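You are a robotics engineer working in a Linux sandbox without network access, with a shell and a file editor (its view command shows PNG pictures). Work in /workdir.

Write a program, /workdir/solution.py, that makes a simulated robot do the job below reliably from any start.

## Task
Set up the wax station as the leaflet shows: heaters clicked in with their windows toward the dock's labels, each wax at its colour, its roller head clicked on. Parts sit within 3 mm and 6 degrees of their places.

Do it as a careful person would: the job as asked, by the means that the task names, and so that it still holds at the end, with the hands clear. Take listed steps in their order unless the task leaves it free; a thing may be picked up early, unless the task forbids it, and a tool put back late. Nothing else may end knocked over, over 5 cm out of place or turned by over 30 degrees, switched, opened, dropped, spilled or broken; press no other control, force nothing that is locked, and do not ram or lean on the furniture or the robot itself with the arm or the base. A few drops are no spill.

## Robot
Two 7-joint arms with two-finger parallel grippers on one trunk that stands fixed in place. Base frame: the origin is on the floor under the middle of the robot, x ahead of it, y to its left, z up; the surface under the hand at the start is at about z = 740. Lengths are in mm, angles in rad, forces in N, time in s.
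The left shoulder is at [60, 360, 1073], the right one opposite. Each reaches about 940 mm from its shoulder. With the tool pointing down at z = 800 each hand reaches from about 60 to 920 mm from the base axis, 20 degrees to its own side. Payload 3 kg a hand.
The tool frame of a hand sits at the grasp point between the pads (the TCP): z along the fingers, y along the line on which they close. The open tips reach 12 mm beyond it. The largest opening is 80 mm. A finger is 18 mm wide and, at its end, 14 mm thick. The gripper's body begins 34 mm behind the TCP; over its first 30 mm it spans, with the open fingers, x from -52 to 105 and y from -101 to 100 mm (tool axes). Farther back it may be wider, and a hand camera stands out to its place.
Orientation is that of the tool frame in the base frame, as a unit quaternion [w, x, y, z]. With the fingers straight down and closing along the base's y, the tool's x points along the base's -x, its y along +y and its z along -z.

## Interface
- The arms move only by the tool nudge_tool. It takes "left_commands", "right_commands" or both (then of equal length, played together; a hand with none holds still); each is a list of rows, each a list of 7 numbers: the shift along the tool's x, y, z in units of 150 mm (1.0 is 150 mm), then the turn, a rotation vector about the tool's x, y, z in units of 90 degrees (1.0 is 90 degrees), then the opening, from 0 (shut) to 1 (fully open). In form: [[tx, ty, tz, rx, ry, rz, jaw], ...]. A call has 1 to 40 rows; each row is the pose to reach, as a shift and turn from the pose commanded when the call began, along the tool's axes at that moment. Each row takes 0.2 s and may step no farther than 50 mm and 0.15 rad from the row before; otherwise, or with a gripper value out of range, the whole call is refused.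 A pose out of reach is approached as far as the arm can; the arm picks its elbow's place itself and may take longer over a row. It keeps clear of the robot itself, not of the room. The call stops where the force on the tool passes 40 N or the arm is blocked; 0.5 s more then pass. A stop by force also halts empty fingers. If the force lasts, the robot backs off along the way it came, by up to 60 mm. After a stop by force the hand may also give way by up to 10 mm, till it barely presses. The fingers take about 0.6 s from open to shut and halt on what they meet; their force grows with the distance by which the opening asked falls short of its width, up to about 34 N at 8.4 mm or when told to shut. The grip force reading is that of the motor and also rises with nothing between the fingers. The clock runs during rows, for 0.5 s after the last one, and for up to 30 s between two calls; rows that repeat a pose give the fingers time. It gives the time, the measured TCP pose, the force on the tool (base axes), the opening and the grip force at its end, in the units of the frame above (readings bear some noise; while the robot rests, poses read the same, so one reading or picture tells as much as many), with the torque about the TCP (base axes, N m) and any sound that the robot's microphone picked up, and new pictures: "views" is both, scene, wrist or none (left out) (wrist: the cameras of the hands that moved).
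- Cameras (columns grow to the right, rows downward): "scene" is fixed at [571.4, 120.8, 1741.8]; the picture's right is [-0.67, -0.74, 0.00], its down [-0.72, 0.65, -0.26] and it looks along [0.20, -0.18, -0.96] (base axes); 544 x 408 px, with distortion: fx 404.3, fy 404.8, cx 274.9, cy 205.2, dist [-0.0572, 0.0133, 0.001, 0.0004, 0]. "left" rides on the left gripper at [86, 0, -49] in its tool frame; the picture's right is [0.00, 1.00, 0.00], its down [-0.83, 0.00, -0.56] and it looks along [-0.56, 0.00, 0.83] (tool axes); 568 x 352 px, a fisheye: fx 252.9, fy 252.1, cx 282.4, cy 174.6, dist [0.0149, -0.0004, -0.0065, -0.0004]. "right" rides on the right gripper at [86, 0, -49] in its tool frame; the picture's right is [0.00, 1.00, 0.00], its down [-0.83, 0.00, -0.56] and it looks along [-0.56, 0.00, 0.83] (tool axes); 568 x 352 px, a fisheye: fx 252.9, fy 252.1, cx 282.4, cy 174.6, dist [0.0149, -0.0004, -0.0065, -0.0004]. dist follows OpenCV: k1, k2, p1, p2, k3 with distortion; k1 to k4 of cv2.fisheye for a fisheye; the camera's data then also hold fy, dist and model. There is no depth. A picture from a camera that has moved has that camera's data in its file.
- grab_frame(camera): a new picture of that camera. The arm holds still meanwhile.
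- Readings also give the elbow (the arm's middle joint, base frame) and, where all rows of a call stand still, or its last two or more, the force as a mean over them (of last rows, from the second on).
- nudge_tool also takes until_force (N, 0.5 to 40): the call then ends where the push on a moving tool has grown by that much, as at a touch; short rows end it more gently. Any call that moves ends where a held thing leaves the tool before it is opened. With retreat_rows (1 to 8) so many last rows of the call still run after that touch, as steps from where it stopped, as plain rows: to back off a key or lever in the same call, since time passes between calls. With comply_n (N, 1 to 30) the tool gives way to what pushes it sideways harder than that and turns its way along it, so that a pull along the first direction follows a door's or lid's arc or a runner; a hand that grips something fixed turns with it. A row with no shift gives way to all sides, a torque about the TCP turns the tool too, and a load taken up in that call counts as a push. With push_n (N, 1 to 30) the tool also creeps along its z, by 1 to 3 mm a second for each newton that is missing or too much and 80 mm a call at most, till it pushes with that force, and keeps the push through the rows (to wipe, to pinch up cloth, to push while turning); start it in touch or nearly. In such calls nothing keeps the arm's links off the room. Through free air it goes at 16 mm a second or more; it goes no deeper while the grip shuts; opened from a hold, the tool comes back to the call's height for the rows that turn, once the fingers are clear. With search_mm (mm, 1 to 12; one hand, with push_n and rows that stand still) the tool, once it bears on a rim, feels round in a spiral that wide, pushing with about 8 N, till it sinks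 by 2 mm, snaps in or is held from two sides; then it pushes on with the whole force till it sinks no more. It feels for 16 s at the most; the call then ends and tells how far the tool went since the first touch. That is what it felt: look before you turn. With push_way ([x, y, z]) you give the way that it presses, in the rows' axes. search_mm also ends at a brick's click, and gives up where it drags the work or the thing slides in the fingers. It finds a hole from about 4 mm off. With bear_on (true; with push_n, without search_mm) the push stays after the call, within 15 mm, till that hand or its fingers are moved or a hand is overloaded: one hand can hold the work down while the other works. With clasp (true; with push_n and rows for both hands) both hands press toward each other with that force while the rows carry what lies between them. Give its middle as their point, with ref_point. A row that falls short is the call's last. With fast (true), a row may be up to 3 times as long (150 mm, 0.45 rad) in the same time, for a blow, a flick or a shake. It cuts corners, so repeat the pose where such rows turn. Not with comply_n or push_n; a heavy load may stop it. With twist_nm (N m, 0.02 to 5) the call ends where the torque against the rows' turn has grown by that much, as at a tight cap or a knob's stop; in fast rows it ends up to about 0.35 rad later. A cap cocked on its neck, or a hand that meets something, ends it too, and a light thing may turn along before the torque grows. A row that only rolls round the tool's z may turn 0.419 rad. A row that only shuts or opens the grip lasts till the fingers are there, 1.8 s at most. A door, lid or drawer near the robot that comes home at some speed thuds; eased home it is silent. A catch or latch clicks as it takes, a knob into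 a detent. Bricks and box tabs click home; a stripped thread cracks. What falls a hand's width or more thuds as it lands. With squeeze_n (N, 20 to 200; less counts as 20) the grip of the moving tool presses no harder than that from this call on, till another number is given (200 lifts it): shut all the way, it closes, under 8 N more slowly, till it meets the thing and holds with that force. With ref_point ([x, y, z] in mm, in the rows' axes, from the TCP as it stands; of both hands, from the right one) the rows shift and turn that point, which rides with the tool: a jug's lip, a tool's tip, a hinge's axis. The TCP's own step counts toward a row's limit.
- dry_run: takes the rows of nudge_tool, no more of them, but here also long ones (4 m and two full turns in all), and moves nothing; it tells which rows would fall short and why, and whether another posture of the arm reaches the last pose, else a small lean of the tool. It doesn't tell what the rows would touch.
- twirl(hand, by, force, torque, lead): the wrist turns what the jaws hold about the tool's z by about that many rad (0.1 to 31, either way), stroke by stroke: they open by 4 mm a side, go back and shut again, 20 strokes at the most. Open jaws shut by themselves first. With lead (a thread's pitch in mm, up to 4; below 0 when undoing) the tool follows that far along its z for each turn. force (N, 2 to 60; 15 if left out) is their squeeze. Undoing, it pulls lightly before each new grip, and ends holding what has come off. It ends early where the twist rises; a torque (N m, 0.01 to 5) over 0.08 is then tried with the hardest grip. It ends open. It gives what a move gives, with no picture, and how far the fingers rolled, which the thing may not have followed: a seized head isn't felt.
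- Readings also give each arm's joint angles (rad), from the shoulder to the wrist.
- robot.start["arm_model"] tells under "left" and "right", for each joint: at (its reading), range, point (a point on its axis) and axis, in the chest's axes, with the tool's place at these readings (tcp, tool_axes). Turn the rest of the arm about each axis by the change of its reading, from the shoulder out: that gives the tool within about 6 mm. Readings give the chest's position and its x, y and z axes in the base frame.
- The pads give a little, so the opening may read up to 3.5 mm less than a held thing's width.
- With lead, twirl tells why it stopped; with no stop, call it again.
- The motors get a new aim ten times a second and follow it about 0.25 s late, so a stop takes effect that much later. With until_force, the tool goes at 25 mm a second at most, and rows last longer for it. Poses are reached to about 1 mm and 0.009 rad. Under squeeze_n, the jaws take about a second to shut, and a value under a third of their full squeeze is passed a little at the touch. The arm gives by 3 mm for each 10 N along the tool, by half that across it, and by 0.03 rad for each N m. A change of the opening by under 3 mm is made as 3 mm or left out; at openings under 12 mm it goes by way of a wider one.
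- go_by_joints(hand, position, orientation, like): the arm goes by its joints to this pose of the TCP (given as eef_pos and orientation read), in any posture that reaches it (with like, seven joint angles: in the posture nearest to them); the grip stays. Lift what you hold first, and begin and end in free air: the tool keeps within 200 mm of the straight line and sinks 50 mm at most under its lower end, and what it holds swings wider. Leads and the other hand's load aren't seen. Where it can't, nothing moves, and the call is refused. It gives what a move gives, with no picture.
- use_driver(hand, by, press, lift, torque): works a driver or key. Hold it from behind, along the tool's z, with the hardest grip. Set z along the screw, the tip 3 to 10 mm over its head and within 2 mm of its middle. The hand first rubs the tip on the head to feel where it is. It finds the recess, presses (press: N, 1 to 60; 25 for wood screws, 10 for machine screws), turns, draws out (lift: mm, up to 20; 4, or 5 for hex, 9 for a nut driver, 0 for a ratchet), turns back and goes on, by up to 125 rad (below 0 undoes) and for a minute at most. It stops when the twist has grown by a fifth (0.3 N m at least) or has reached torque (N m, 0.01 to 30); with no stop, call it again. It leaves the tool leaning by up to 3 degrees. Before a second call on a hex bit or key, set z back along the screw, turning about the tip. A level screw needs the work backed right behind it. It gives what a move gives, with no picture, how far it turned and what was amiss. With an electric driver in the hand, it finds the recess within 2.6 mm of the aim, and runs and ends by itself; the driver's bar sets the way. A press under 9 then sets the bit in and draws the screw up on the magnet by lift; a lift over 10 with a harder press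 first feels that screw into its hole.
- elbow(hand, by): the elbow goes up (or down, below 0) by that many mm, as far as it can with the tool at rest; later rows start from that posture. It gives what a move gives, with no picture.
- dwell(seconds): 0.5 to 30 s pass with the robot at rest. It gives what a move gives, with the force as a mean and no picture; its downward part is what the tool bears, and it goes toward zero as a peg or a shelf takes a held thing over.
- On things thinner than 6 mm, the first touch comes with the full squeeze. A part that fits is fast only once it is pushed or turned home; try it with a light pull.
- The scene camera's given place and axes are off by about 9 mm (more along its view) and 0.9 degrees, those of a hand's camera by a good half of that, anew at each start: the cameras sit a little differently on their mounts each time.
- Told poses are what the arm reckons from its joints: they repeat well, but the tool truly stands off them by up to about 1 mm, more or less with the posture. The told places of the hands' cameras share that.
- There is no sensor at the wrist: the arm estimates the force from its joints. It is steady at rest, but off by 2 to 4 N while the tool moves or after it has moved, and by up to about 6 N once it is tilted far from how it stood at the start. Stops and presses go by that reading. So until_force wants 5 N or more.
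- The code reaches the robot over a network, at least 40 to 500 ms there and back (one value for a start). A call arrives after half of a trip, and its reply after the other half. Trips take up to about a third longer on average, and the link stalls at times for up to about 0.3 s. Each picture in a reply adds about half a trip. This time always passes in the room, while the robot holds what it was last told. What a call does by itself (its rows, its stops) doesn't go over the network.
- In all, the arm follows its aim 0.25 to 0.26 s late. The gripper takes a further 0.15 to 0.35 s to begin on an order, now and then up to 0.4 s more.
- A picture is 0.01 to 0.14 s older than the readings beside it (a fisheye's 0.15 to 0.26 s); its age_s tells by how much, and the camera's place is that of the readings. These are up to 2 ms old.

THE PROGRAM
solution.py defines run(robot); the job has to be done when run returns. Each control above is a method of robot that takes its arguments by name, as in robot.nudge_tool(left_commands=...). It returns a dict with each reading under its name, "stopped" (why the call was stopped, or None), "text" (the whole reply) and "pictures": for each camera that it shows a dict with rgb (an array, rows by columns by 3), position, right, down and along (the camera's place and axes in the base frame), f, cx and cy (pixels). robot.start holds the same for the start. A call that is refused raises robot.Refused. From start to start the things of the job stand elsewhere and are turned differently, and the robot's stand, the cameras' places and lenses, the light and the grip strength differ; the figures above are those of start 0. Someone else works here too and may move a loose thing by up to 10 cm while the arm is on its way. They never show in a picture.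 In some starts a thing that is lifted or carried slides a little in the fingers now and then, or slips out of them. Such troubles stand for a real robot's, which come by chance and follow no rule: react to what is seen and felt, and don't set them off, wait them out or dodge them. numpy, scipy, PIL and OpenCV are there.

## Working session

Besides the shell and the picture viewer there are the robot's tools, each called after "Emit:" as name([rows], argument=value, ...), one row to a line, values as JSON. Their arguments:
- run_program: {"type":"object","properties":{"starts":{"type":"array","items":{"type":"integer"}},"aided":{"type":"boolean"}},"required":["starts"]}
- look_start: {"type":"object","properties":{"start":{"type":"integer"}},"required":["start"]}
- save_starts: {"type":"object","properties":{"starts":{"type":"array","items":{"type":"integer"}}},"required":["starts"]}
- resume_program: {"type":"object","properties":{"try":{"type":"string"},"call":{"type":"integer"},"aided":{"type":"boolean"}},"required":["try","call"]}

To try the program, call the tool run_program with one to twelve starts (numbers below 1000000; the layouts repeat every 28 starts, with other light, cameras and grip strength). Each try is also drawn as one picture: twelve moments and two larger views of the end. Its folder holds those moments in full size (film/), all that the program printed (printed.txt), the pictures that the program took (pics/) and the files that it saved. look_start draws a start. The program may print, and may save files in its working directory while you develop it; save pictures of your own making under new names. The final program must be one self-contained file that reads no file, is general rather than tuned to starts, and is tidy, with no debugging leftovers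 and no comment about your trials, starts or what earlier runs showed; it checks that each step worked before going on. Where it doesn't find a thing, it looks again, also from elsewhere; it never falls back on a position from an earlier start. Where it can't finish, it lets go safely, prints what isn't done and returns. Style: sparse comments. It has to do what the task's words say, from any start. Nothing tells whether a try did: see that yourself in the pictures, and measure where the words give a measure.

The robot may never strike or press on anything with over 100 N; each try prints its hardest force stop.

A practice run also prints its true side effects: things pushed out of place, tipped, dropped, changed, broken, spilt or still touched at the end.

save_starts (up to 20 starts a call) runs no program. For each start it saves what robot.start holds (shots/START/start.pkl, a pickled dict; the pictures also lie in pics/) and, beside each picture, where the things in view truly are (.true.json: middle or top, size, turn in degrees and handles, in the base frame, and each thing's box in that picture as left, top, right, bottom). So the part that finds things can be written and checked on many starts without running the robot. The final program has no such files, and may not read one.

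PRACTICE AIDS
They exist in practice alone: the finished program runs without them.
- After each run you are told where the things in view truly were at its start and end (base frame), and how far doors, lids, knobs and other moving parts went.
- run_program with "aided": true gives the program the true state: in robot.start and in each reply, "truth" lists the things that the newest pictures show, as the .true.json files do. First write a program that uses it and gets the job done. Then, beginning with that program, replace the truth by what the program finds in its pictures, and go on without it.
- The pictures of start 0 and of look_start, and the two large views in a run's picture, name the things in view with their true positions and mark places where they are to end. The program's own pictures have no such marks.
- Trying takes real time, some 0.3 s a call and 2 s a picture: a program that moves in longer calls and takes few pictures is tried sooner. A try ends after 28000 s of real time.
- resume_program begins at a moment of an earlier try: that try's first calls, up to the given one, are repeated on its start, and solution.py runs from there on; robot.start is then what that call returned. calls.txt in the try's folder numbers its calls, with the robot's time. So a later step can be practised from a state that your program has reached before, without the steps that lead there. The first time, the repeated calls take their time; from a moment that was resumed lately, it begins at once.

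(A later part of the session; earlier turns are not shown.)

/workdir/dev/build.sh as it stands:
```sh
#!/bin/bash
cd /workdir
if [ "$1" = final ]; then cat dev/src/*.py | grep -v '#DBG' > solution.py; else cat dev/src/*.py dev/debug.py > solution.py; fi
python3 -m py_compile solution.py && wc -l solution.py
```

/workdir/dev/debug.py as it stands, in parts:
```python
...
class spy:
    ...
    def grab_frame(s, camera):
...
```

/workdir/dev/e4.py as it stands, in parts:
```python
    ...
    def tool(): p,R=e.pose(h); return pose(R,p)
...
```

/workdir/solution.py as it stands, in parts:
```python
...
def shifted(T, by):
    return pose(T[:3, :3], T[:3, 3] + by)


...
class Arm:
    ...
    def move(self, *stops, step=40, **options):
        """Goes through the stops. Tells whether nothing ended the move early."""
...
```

```bash
cd /workdir; wc -l solution.py dev/src/*; grep -v '^    [lr] \|\[shot' runs/010_start26/fine.txt | cut -c1-200 | head -110
```

```text
  1462 solution.py
   223 dev/src/10_geom.py
   299 dev/src/20_vision.py
   203 dev/src/30_find.py
   134 dev/src/40_arm.py
   193 dev/src/50_plan.py
   358 dev/src/60_job.py
  2872 total
dock [853.5  15.7 746.2] -90.2695152378914 16 [array([-4.5,  0.6, -1.8,  0. , -0. ,  0. ]), array([ 2.1,  4.5,  1.2, -0. , -0. ,  0. ])]
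search scrap tray 0.45 at [ 884.5 -376.2  750.2] yaw 90 tilt 0 | true-me [0.5 1.2 1.8] yaw -90 tilt 0
search honey wax 0.69 at [ 762.7 -234.3  804.2] yaw 84 tilt 0 | true-me [0.3 0.3 1.8] yaw -96 tilt 0
search rose wax 0.80 at [ 852.2 -246.9  804.2] yaw 94 tilt 0 | true-me [0.8 0.9 1.8] yaw -86 tilt 0
search aloe wax 0.63 at [ 654.1 -296.4  804.2] yaw 39 tilt 0 | true-me [-0.1  0.4  1.8] yaw -141 tilt 0
search oil bottle 0.62 at [ 667.6 -143.4  802.2] yaw 155 tilt 0 | true-me [ 0.4 -0.6  1.8] yaw -90 tilt 0
search heater 0.51 at [855.5 271.2 796.2] yaw -88 tilt 0 | true-me [-2.5 -0.2  1.8] yaw -87 tilt 0
search heater 0.69 at [764.5 259.6 796.2] yaw -95 tilt 0 | true-me [-1.5 -0.6  1.8] yaw -95 tilt 0
search heater 0.73 at [674.3 272.1 796.2] yaw -82 tilt 0 | true-me [-1.3 -1.1  1.8] yaw -82 tilt 0
search yellow roller head 0.73 at [653.4  56.5 760.1] yaw 95 tilt 0 | true-me [-0.4 -0.5  1.9] yaw -85 tilt 0
search pink roller head 0.72 at [652.8 -33.2 760.1] yaw 82 tilt 0 | true-me [ 0.2 -0.8  1.9] yaw -98 tilt 0
search green roller head 0.73 at [653.8 146.3 760.1] yaw 90 tilt 0 | true-me [-0.8 -0.3  1.9] yaw -90 tilt 0
search cover 0.76 at [756.7 -75.  770.2] yaw -174 tilt 0 | true-me [ 0.3 -0.   1.8] yaw 7 tilt 0
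search cover 0.74 at [733.8 125.6 770.2] yaw 94 tilt 0 | true-me [-0.8  0.4  1.8] yaw -86 tilt 0
search cover 0.71 at [733.3  25.6 770.2] yaw 87 tilt 0 | true-me [-0.3  0.4  1.8] yaw -93 tilt 0
===== heater green
plan heater right c3.0 az   8 t 45^ L705 -> az  -0 t 45^ L673 h101 SEAT
  before grip heater 0.80 moved [-1.3 -1.2  0. ] at [673.  271.  796.2] yaw -82 tilt 0 | true-me [0.  0.  1.8] yaw -82 tilt 0
  before grip heater 0.74 moved [ 0.2 -0.7  0. ] at [673.2 270.3 796.2] yaw -82 tilt 0 | true-me [-0.2  0.7  1.8] yaw -82 tilt 0
SETBACK the right arm was stopped: stopped in row 4 (right hand): the held thing left the tool; the commanded pose is now the measured one
search heater 0.19 at [688.2 261.2 796.2] yaw 8 tilt 0 | true-me [-14.2  10.8   1.8] yaw -82 tilt 0
search heater 0.65 at [674.4 272.3 796.2] yaw -83 tilt 0 | true-me [-0.4 -0.3  1.8] yaw -82 tilt 0
plan heater right c3.1 az   7 t 45^ L706 -> az  -0 t 45^ L673 h101 SEAT
  before grip heater 0.80 moved [ 0.  -0.4  0. ] at [674.5 271.9 796.2] yaw -82 tilt 0 | true-me [-0.5  0.1  1.8] yaw -82 tilt 0
  before grip heater 0.82 moved [-0.4 -0.8  0. ] at [674.  271.1 796.2] yaw -82 tilt 0 | true-me [-0.   0.9  1.8] yaw -82 tilt 0
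  in hand heater 0.89 1 change [-0.4  0.4 -0.3] [0.1 0.2 0.1] at [813.1 -30.3 840. ] yaw -91 tilt 0 | true-me [-0.1  0.3  2. ] yaw -90 tilt 1
  seat seen 0.82 [-0.3 -0.8  0.2] [0.  0.  0.1]
  lowered: left 7.7 lowest 8.0 at [857.  -29.4 822.1] yaw -90 tilt 0 | true-me [0.  0.4 1.9] yaw -90 tilt 0
  pressed: left 1.8 True at [857.5 -29.  814.4] yaw -90 tilt 0 | true-me [0.5 0.  1.6] yaw -90 tilt 0
===== heater yellow
plan heater left c0.0 az  -5 t 40^ L526 -> az  -0 t 40^ L645 h101 SEAT
  before grip heater 0.87 moved [ 0.1 -0.6  0. ] at [764.6 259.  796.2] yaw -96 tilt 0 | true-me [-1.6 -0.   1.8] yaw -95 tilt 0
  before grip heater 0.78 moved [-0.8  0.3  0. ] at [763.8 259.3 796.2] yaw -95 tilt 0 | true-me [-0.8 -0.3  1.8] yaw -95 tilt 0
  in hand heater 0.83 1 change [ 0.3  0.1 -0.7] [-0.2  0.7  0.1] at [813.6 118.9 840.8] yaw -90 tilt 1 | true-me [-1.6  0.1  1.2] yaw -90 tilt 0
  seat seen 0.77 [0.2 0.2 0.3] [-0.  -0.  -0.4]
  lowered: left 7.2 lowest 8.0 at [859.  120.7 821.7] yaw -91 tilt 0 | true-me [-1.  -0.7  1.3] yaw -91 tilt 0
  pressed: left 2.8 True at [859.1 120.5 814.5] yaw -91 tilt 0 | true-me [-1.1  0.5  1.5] yaw -90 tilt 0
===== heater pink
plan heater left c0.0 az   2 t 40^ L613 -> az  -0 t 40^ L672 h101 SEAT
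  before grip heater 0.91 moved [-1.3 -0.3  0. ] at [854.2 270.9 796.2] yaw -87 tilt 0 | true-me [-1.2  0.1  1.8] yaw -87 tilt 0
  before grip heater 0.90 moved [-0.4  0.6  0. ] at [853.8 271.4 796.2] yaw -87 tilt 0 | true-me [-0.8 -0.4  1.8] yaw -87 tilt 0
  in hand heater 0.74 1 change [0.6 0.2 0.2] [-0.1  0.5 -0. ] at [814.7  44.1 840.9] yaw -90 tilt 0 | true-me [-0.7 -0.1  1.1] yaw -90 tilt 0
  seat seen 0.71 [-1.7  0.4  0.3] [ 0. -0.  0.]
  lowered: left 16.9 lowest 8.0 at [859.2  47.2 831.3] yaw -90 tilt 0 | true-me [-1.2 -0.2  0.7] yaw -90 tilt 0
  in hand heater 0.73 1 change [-0.1 -0.  -0. ] [-0.2  0.5  0. ] at [814.6  45.1 841.6] yaw -90 tilt 1 | true-me [-0.6 -1.1  0.4] yaw -90 tilt 0
  seat seen 0.71 [0.3 0.2 0.4] [-0.  -0.  -0.1]
  lowered: left 8.4 lowest 8.0 at [858.8  45.7 823. ] yaw -90 tilt 0 | true-me [-0.8  0.3  1. ] yaw -90 tilt 0
  pressed: left 2.9 True at [858.9  45.3 814.6] yaw -90 tilt 0 | true-me [-0.9  2.7  1.4] yaw -90 tilt 0
===== wax yellow
plan honey wax right c1.2 az  -6 t 35^ L537 -> az  -0 t 35^ L414 h101 to [ 632.4 -221.3  746.2]
  before grip honey wax 0.88 moved [-0.7  0.2  0. ] at [ 762.  -234.   804.2] yaw 84 tilt 0 | true-me [1.  0.  1.8] yaw -96 tilt 0
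  before grip honey wax 0.89 moved [0.3 0.4 0. ] at [ 762.3 -233.7  804.2] yaw 84 tilt 0 | true-me [ 0.7 -0.3  1.8] yaw -96 tilt 0
SETBACK the right arm was stopped: stopped in row 4 (right hand): the held thing left the tool; the commanded pose is now the measured one
search honey wax 0.63 at [ 821.  -235.6  770.5] yaw 88 tilt 78 | true-me [-0.   0.6  2.5] yaw -91 tilt 76
===== wax pink
plan rose wax right c5.8 az   4 t 40^ L612 -> az  -0 t 40^ L711 h104 SEAT
  before grip rose wax 0.03 moved [1.5 1.2 0. ] at [ 853.7 -245.6  804.2] yaw -89 tilt 0 | true-me [-0.7 -0.4  1.8] yaw -86 tilt 0
SETBACK things aren't where they were
search rose wax 0.65 at [ 927.6 -249.   756. ] yaw 87 tilt 90 | true-me [-1.6  1.   4. ] yaw -93 tilt 90
===== wax green
plan aloe wax right c0.0 az -51 t 40^ L458 -> az  -0 t 40^ L676 h104 SEAT
  before grip aloe wax 0.76 moved [-0.5  0.8  0. ] at [ 653.6 -295.6  804.2] yaw -141 tilt 0 | true-me [ 0.4 -0.4  1.8] yaw -141 tilt 0
  before grip aloe wax 0.80 moved [ 0.2 -0.7  0. ] at [ 653.7 -296.2  804.2] yaw -141 tilt 0 | true-me [0.3 0.2 1.8] yaw -141 tilt 0
  in hand aloe wax 0.68 1 change [ 2.2  0.  -0.7] [-0.  -2.5  0. ] at [812.  -28.3 932.3] yaw -90 tilt 3 | true-me [ 1.  -0.7 -0.3] yaw -90 tilt 0
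  seat seen 0.94 [-1.7  0.6  0. ] [-0.  -0.  -0.2]
  lowered: left 90.1 lowest 9.0 at [857.1 -27.3 918.5] yaw -90 tilt 0 | true-me [0.9 0.3 0.5] yaw -90 tilt 2
  in hand aloe wax 0.70 1 change [-0.3  0.   0.7] [ 0.3  3.8 -0.1] at [816.  -28.7 929.6] yaw -90 tilt 4 | true-me [ 2.  -0.3  0.4] yaw -90 tilt 8
  seat seen 0.24 [-1.1 -4.3 -0. ] [ 0.  -0.   0.1]
SETBACK the seat isn't where it was
search aloe wax 0.34 at [736.9 -26.  778.9] yaw -88 tilt 104 | true-me [6.1 2.  0.1] yaw -87 tilt 115
===== head yellow
```

View /workdir/runs/010_start26/film.png

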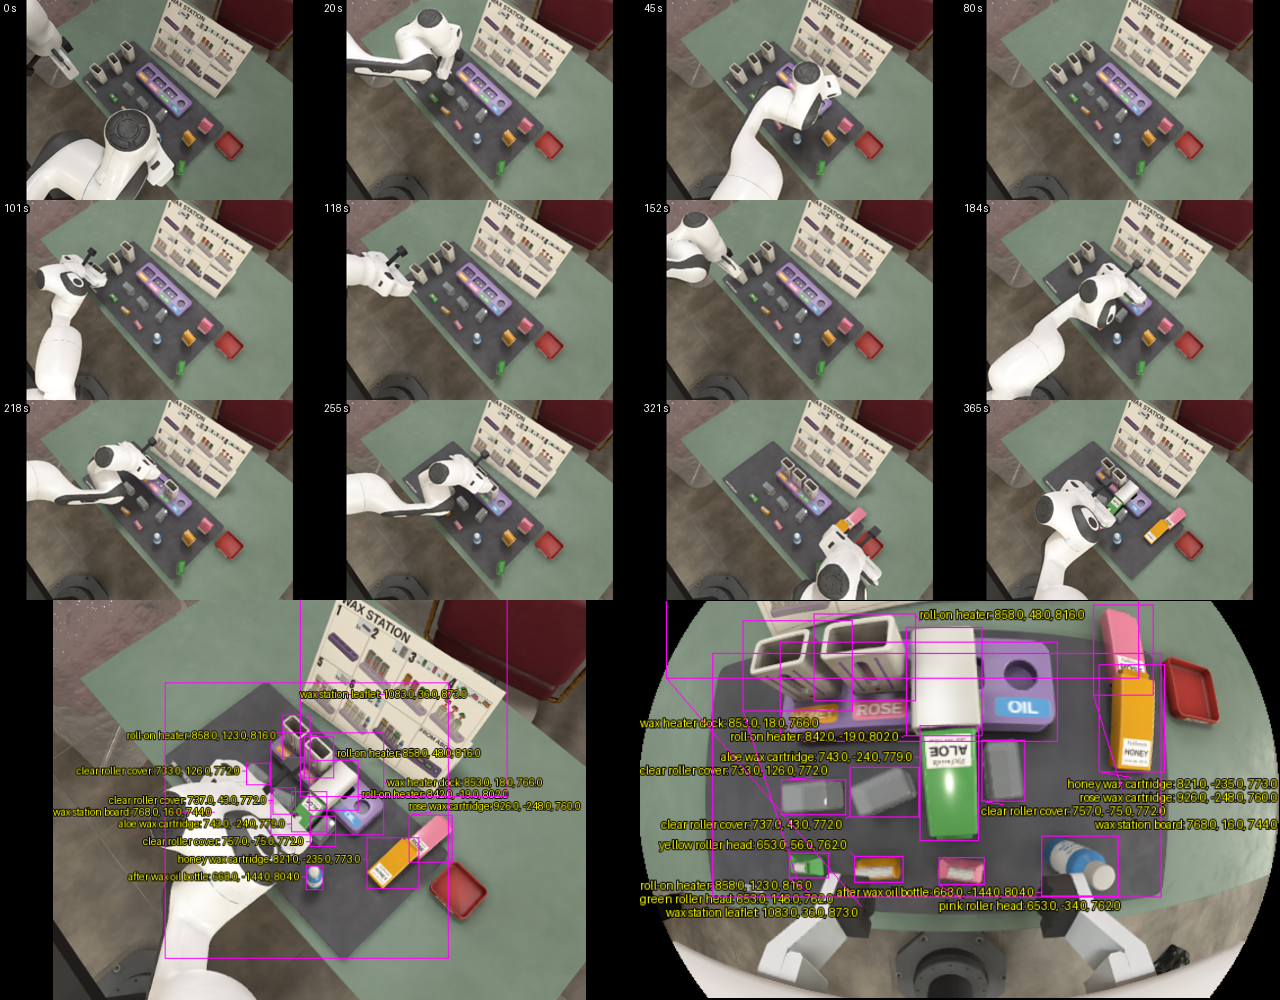

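```bash
cd /workdir; f=runs/010_start26/fine.txt; n=$(grep -n SETBACK $f | head -1 | cut -d: -f1); sed -n "$((n-7)),$((n+3))p" $f | cut -c1-260; echo ...; n=$(grep -n SETBACK $f | sed -n 2p | cut -d: -f1); sed -n "$((n-5)),$((n+2))p" $f | cut -c1-260; echo ...; n=$(grep -n '= heater pink' $f | cut -d: -f1); sed -n "$((n+14)),$((n+50))p" $f | cut -c1-240; echo ...;  n=$(grep -n '= wax green' $f | cut -d: -f1); sed -n "$((n+10)),$((n+34))p" $f | cut -c1-260
```

```text
    r 1 {} jaw 72 -> [672.8 271.2 872.9] off [-0.2  0.2 -0.3] 0.3 F [-0.9 -0.5 -0.4] op 72.1 97.5  
    [shot 19 call 47]
  before grip heater 0.74 moved [ 0.2 -0.7  0. ] at [673.2 270.3 796.2] yaw -82 tilt 0 | true-me [-0.2  0.7  1.8] yaw -82 tilt 0
    r 1 {} jaw 72 -> [673.4 270.6 874. ] off [0.2 0.3 0.8] 0.2 F [ 0.   0.  -0.3] op 72.1 98.9  
    r 6 {'until_force': 8} jaw 72 -> [673.7 270.5 847.4] off [0.5 0.2 0.2] 0.1 F [-1.6  0.3  0.7] op 72.1 100.8  
    r 3 {'squeeze_n': 200} jaw 0 -> [673.5 270.4 847.6] off [-0.2 -0.1  0.2] 0.5 F [-1.1  0.9  2.8] op 59.8 103.0  
    r 17 {} jaw 0 -> [674.5 269.7 940. ] off [-138.8  298.8  -38.4] 8.0 F [-1.4  0.6  0.5] op 31.3 104.4 stopped in row 4 (right hand): the held thing left the tool; the commanded pose is now the measured one 
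SETBACK the right arm was stopped: stopped in row 4 (right hand): the held thing left the tool; the commanded pose is now the measured one
    r 3 {} jaw 43 -> [674.5 269.8 940.2] off [0.  0.1 0.2] 0.0 F [-1.5  0.8  0.6] op 42.8 106.3  
    r 3 {} jaw 43 -> [674.4 269.4 979.9] off [-0.1 -0.4 -0.3] 0.1 F [-1.5  0.9 -0.3] op 42.8 107.5  
    r 20 {} jaw 43 -> [ 449.7 -439.9 1079.9] off [-0.3  0.1 -0.1] 0.1 F [-2.2  0.7 -1.3] op 42.8 112.2  
...
  before grip honey wax 0.89 moved [0.3 0.4 0. ] at [ 762.3 -233.7  804.2] yaw 84 tilt 0 | true-me [ 0.7 -0.3  1.8] yaw -96 tilt 0
    r 1 {} jaw 61 -> [ 762.4 -233.5  888.6] off [ 0.1  0.2 -0.6] 0.3 F [-1.2  0.  -0.2] op 60.9 291.4  
    r 9 {'until_force': 8} jaw 61 -> [ 762.3 -234.4  847.2] off [-0.  -0.7 -0. ] 0.5 F [-2.2  0.9  0.5] op 60.9 293.9  
    r 3 {'squeeze_n': 200} jaw 0 -> [ 762.1 -234.4  847.2] off [-0.2  0.   0. ] 0.1 F [-2.1  0.8  0.2] op 49.3 295.6  
    r 10 {} jaw 0 -> [ 762.5 -234.4  947.6] off [130.1 -13.1 -30.8] 5.9 F [-1.8  0.6 -1.1] op 0.0 297.2 stopped in row 4 (right hand): the held thing left the tool; the commanded pose is now the measured one 
SETBACK the right arm was stopped: stopped in row 4 (right hand): the held thing left the tool; the commanded pose is now the measured one
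    r 3 {} jaw 12 -> [ 762.5 -234.3  947.7] off [0.  0.1 0.1] 0.1 F [-1.6  0.9 -0.7] op 11.9 298.8  
    r 3 {} jaw 12 -> [ 762.9 -234.7  987.9] off [ 0.4 -0.4  0.2] 0.1 F [-1.  -0.3 -1.4] op 11.9 300.1  
...
  in hand heater 0.74 1 change [0.6 0.2 0.2] [-0.1  0.5 -0. ] at [814.7  44.1 840.9] yaw -90 tilt 0 | true-me [-0.7 -0.1  1.1] yaw -90 tilt 0
  seat seen 0.71 [-1.7  0.4  0.3] [ 0. -0.  0.]
    l 3 {} jaw 0 -> [858.4  48.5 891.7] off [-0.   1.   0.5] 0.2 F [-2.4  1.2 -1.2] op 59.8 253.0  
    l 1 {} jaw 0 -> [858.5  47.5 887. ] off [ 0.1 -0.  -0.2] 0.4 F [-3.   0.  -1.2] op 59.8 253.9  
    l 3 {'until_force': 8} jaw 0 -> [858.4  47.2 882.1] off [-0.  -0.3  8.9] 0.3 F [-3.5  0.8 -0.4] op 59.8 255.3 stopped in row 3 (left hand): the force on the tool changed by as much as was asked; the commanded pose now lies on the row's 
    [shot 44 call 153]
  lowered: left 16.9 lowest 8.0 at [859.2  47.2 831.3] yaw -90 tilt 0 | true-me [-1.2 -0.2  0.7] yaw -90 tilt 0
    l 1 {} jaw 0 -> [858.2  48.5 889.8] off [-0.2  1.  -1.4] 0.3 F [-3.5  0.9 -3.8] op 59.8 256.4  
    l 2 {} jaw 0 -> [813.8  45.8 892.3] off [ 0.7 -0.2  1.3] 0.3 F [-4.4 -0.2 -0.4] op 59.8 257.6  
    [shot 45 call 156]
  in hand heater 0.73 1 change [-0.1 -0.  -0. ] [-0.2  0.5  0. ] at [814.6  45.1 841.6] yaw -90 tilt 1 | true-me [-0.6 -1.1  0.4] yaw -90 tilt 0
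  seat seen 0.71 [0.3 0.2 0.4] [-0.  -0.  -0.1]
    l 3 {} jaw 0 -> [857.6  45.5 891.6] off [-0.8  0.   0.2] 0.3 F [-3.3  0.5 -1.6] op 59.8 259.2  
    l 1 {} jaw 0 -> [858.8  45.4 887.1] off [ 0.4 -0.1 -0.3] 0.2 F [-3.8 -0.6 -1.7] op 59.8 260.0  
    l 3 {'until_force': 8} jaw 0 -> [858.3  45.7 873.8] off [-0.1  0.2  0.4] 0.2 F [-2.3  0.4 -1.3] op 59.8 261.3  
    [shot 46 call 160]
  lowered: left 8.4 lowest 8.0 at [858.8  45.7 823. ] yaw -90 tilt 0 | true-me [-0.8  0.3  1. ] yaw -90 tilt 0
    l 3 {} jaw 64 -> [858.3  46.1 873.2] off [ 0.   0.4 -0.6] 0.1 F [-2.   0.9 -1.6] op 62.2 262.8  
    l 2 {} jaw 64 -> [858.2  45.3 908.9] off [-0.1 -0.8  0.7] 0.1 F [-3.   1.2 -0.6] op 63.9 263.9  pop
    l 1 {} jaw 64 -> [858.7  45.5 898.7] off [-0.2  0.2 -0.9] 0.0 F [-3.   0.6  0.6] op 63.9 264.9  
    l 3 {} jaw 42 -> [858.6  45.5 898.7] off [-0.1  0.   0. ] 0.0 F [-3.   0.6  0.6] op 42.2 266.6  
    l 1 {} jaw 42 -> [859.   45.4 890.9] off [0.1 0.1 1.3] 0.1 F [-2.   0.6  0.7] op 42.2 267.4  
    l 1 {} jaw 42 -> [858.6  45.4 888.3] off [-0.3  0.1 -1.3] 0.0 F [-1.   1.5  0.9] op 42.2 268.3  
    l 1 {} jaw 42 -> [858.7  45.3 890.2] off [-0.2 -0.   0.6] 0.0 F [-1.   0.8  0.8] op 42.2 269.1  
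    l 4 {'until_force': 8} jaw 42 -> [859.2  45.  883.8] off [ 0.3 -0.3 12.2] 0.1 F [-3.2  0.2  2.7] op 42.2 270.8 stopped in row 4 (left hand): the force on the tool changed by as much as was asked; the commanded pose now lies on the row's
    l 8 {'push_n': 29, 'push_way': [-0.6293971531287406, 0.005771279093701351, 0.7770623629870763]} jaw 42 -> [858.7  44.7 882.3] off [-0.5 -0.3 -1.5] 0.8 F [-13.4   4.5  28.6] op 41.5 273.0  snap
    l 8 {'push_n': 4, 'push_way': [-0.6397125714943381, -0.0005204137289144869, 0.7686140481682939]} jaw 42 -> [858.9  45.  882.5] off [0.2 0.3 0.2] 0.7 F [-3.2 -0.6  4.2] op 42.2 275.3  
    [shot 47 call 171]
  pressed: left 2.9 True at [858.9  45.3 814.6] yaw -90 tilt 0 | true-me [-0.9  2.7  1.4] yaw -90 tilt 0
    l 2 {} jaw 42 -> [859.3  45.3 909.8] off [ 0.4  0.3 -2.7] 0.4 F [-3.5  0.6 -0.3] op 42.2 276.8  
===== wax yellow
plan honey wax right c1.2 az  -6 t 35^ L537 -> az  -0 t 35^ L414 h101 to [ 632.4 -221.3  746.2]
    l 18 {} jaw 42 -> [ 449.6  439.2 1079.7] off [-0.4 -0.8 -0.3] 0.1 F [-1.4  0.5  0.5] op 42.2 282.7  
    r 12 {} jaw 61 -> [ 763.2 -237.3  924.2] off [ 0.5 -3.  -0. ] 0.2 F [-2.   0.2 -0.6] op 60.9 287.2  
    r 1 {} jaw 61 -> [ 763.5 -233.4  924.7] off [0.8 0.9 0.5] 0.2 F [-2.1 -0.3 -0.3] op 60.9 289.0  
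    [shot 48 call 177]
  before grip honey wax 0.88 moved [-0.7  0.2  0. ] at [ 762.  -234.   804.2] yaw 84 tilt 0 | true-me [1.  0.  1.8] yaw -96 tilt 0
...
    r 3 {'squeeze_n': 200} jaw 0 -> [ 654.1 -295.8  850.4] off [-0.1  0.1  0. ] 0.2 F [-1.8  0.8  0.5] op 49.3 339.4  
    r 16 {} jaw 0 -> [812.1 -28.6 983.6] off [-0.4  0.3 -0.6] 0.3 F [-1.9  0.4 -1.8] op 49.3 343.3  
    r 1 {} jaw 0 -> [813.6 -28.7 976. ] off [ 1.1  0.2 -0.4] 0.5 F [-0.6  1.1 -1.1] op 49.3 344.3  
    [shot 61 call 217]
  in hand aloe wax 0.68 1 change [ 2.2  0.  -0.7] [-0.  -2.5  0. ] at [812.  -28.3 932.3] yaw -90 tilt 3 | true-me [ 1.  -0.7 -0.3] yaw -90 tilt 0
  seat seen 0.94 [-1.7  0.6  0. ] [-0.  -0.  -0.2]
    r 3 {} jaw 0 -> [856.9 -27.7 974.3] off [-0.  -0.4 -0.1] 0.3 F [-1.8  0.3 -1.6] op 49.3 345.9  
    r 1 {} jaw 0 -> [856.1 -27.  970.5] off [-0.8  0.3  0.1] 0.3 F [-1.   0.6 -0.5] op 49.3 346.8  
    r 1 {} jaw 0 -> [857.3 -27.7 971.2] off [ 0.4 -0.4  0.8] 0.4 F [-1.5  1.2 -0.8] op 49.3 347.7  
    r 1 {} jaw 0 -> [857.6 -28.1 969.6] off [ 0.7 -0.8 -0.8] 0.5 F [-1.5  1.  -1.1] op 49.3 349.3  
    r 1 {} jaw 0 -> [856.4 -26.9 970.5] off [-0.5  0.4  0.1] 0.4 F [-1.3  0.4 -1.8] op 49.3 350.1  
    r 18 {'until_force': 8} jaw 0 -> [856.1 -27.  962.5] off [-0.8  0.3 81.1] 0.5 F [-2.4  0.6 -2.9] op 49.3 351.6 stopped in row 4 (right hand): the force on the tool changed by as much as was asked; the commanded pose now lies on the row's line, as far along
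    [shot 62 call 224]
  lowered: left 90.1 lowest 9.0 at [857.1 -27.3 918.5] yaw -90 tilt 0 | true-me [0.9 0.3 0.5] yaw -90 tilt 2
    r 1 {} jaw 0 -> [857.1 -27.6 976.5] off [ 0.2 -0.3  2.1] 0.2 F [-2.7  1.  -2.5] op 49.3 352.7  
    r 2 {} jaw 0 -> [811.4 -28.8 973.6] off [ 0.1  0.1 -0.8] 0.8 F [ 1.2  0.6 -2.4] op 49.3 353.8  
    [shot 63 call 227]
  in hand aloe wax 0.70 1 change [-0.3  0.   0.7] [ 0.3  3.8 -0.1] at [816.  -28.7 929.6] yaw -90 tilt 4 | true-me [ 2.  -0.3  0.4] yaw -90 tilt 8
  seat seen 0.24 [-1.1 -4.3 -0. ] [ 0.  -0.   0.1]
SETBACK the seat isn't where it was
    r 3 {} jaw 61 -> [811.  -29.1 973.3] off [-0.4 -0.3 -0.3] 0.9 F [-0.7 -0.1 -0.7] op 61.5 356.0  
    r 3 {} jaw 61 -> [ 810.8  -28.8 1013.2] off [-0.2  0.3 -0.1] 0.0 F [-1.4  0.3 -2.1] op 61.5 357.3  
    r 4 {} jaw 61 -> [742.1  50.9 996.4] off [ 0.3 -0.6  0.2] 0.7 F [-1.4  1.1 -0.7] op 61.5 358.8  
    [shot 64 call 231]
    r 5 {} jaw 61 -> [ 741.6 -107.1  996. ] off [ 0.6  1.4 -0.2] 0.3 F [-2.   1.8 -1.1] op 61.5 360.8  
```

```bash
cd /workdir; sed -n '48,53p;178,186p' runs/010_start26/calls.txt | cut -c1-170; cat > dev/x1.py <<'E'
def run(robot):
    robot=spy(robot)
    a=Arm(robot,'right'); a.jaw=0
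    for k in range(12):
        a.move(shifted(a.tool,Z*10),step=5)
        r=robot.grab_frame(camera='right')
        print(a.tool[:3,3],a.opening,a.stopped,[(t['centre'],t['tilt']) for t in r['truth'] if 'honey' in t['name']])
        if a.stopped: break
E
cat dev/src/*.py dev/debug.py dev/x1.py > solution.py
```

```text
48 98.9 s nudge_tool
49 100.8 s nudge_tool
50 103.0 s nudge_tool
51 104.4 s nudge_tool
52 106.3 s nudge_tool
53 107.5 s nudge_tool
178 290.2 s nudge_tool
179 290.4 s grab_frame
180 291.4 s nudge_tool
181 293.9 s nudge_tool
182 295.6 s nudge_tool
183 297.2 s nudge_tool
184 298.8 s nudge_tool
185 300.1 s nudge_tool
186 301.6 s nudge_tool
```

Emit:
resume_program(try="010_start26", call=182, aided=true)

```text
start 26: the program ran to its end; ended at 300 s after 6 calls; force stops 0; side effects: wx honey is still touched; picture: runs/011_start26/film.png
truly, at the start (base frame, mm): wax heater dock middle [853.0, 16.0, 766.0], turned -90.0 degrees; honey wax cartridge middle [763.0, -234.0, 806.0], turned -96.0 degrees; clear roller cover middle [733.0, 126.0, 772.0], turned -86.0 degrees; rose wax cartridge middle [853.0, -246.0, 806.0], turned -86.0 degrees; clear roller cover middle [733.0, 26.0, 772.0], turned -93.0 degrees; aloe wax cartridge middle [654.0, -296.0, 806.0], turned -141.0 degrees; clear roller cover middle [757.0, -75.0, 772.0], turned 7.0 degrees; after wax oil bottle middle [668.0, -144.0, 804.0], turned -90.0 degrees; roll-on heater middle [673.0, 271.0, 798.0], turned -82.0 degrees; yellow roller head middle [653.0, 56.0, 762.0], turned -85.0 degrees; roll-on heater middle [763.0, 259.0, 798.0], turned -95.0 degrees; pink roller head middle [653.0, -34.0, 762.0], turned -98.0 degrees; roll-on heater middle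 [853.0, 271.0, 798.0], turned -87.0 degrees; green roller head middle [653.0, 146.0, 762.0], turned -90.0 degrees; wax station board middle [768.0, 16.0, 744.0], turned -90.0 degrees
truly, at the end (base frame, mm): wax heater dock middle [853.0, 18.0, 766.0], turned -90.0 degrees; honey wax cartridge middle [764.0, -228.0, 810.0], turned -96.0 degrees; clear roller cover middle [733.0, 126.0, 772.0], turned -86.0 degrees; rose wax cartridge middle [853.0, -246.0, 806.0], turned -86.0 degrees; clear roller cover middle [733.0, 26.0, 772.0], turned -93.0 degrees; aloe wax cartridge middle [655.0, -296.0, 806.0], turned -141.0 degrees; clear roller cover middle [757.0, -75.0, 772.0], turned 7.0 degrees; after wax oil bottle middle [668.0, -144.0, 804.0], turned -90.0 degrees; roll-on heater middle [858.0, -27.0, 817.0], turned -90.0 degrees; yellow roller head middle [653.0, 56.0, 762.0], turned -85.0 degrees; roll-on heater middle [858.0, 123.0, 816.0], turned -90.0 degrees; pink roller head middle [653.0, -34.0, 762.0], turned -98.0 degrees; roll-on heater middle [858.0, 48.0, 816.0], turned -90.0 degrees; green roller head middle [653.0, 146.0, 762.0], turned -90.0 degrees; scrap tray middle [885.0, -375.0, 752.0], turned -90.0 degrees; wax station board middle [768.0, 16.0, 744.0], turned -90.0 degrees
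[ 762.1 -234.5  857.6] 49.3 None [([762.0, -234.0, 816.0], 0)]
[ 762.4 -234.6  868.1] 49.3 None [([763.0, -234.0, 827.0], 0)]
[ 762.2 -233.8  878.1] 38.4 stopped in row 3 (right hand): the held thing left the tool; the commanded pose is now the measured one [([764.0, -230.0, 809.0], 10)]
```

```bash
cd /workdir; ls; ls dev dev/src runs; wc -l dev/src/*.py
```

```text
__pycache__
dev
pics
runs
shots
solution.py
start0
view
dev:
ba.py
build.sh
col.py
collect.py
debug.py
e1.py
e2.py
e3.py
e4.py
explib.py
lib.py
m2.py
m3.py
m4.py
m5.py
meas.py
mont.py
src
t_find.py
t_plan.py
x1.py

dev/src:
10_geom.py
20_vision.py
30_find.py
40_arm.py
50_plan.py
60_job.py

runs:
003_start1
004_start0
005_start11
005_start4
006_start4
007_start4
008_start0
008_start15
008_start21
008_start7
009_start101
009_start135
009_start222
009_start31
009_start52
009_start67
010_start26
011_start26
  223 dev/src/10_geom.py
  299 dev/src/20_vision.py
  203 dev/src/30_find.py
  134 dev/src/40_arm.py
  193 dev/src/50_plan.py
  358 dev/src/60_job.py
 1410 total
```

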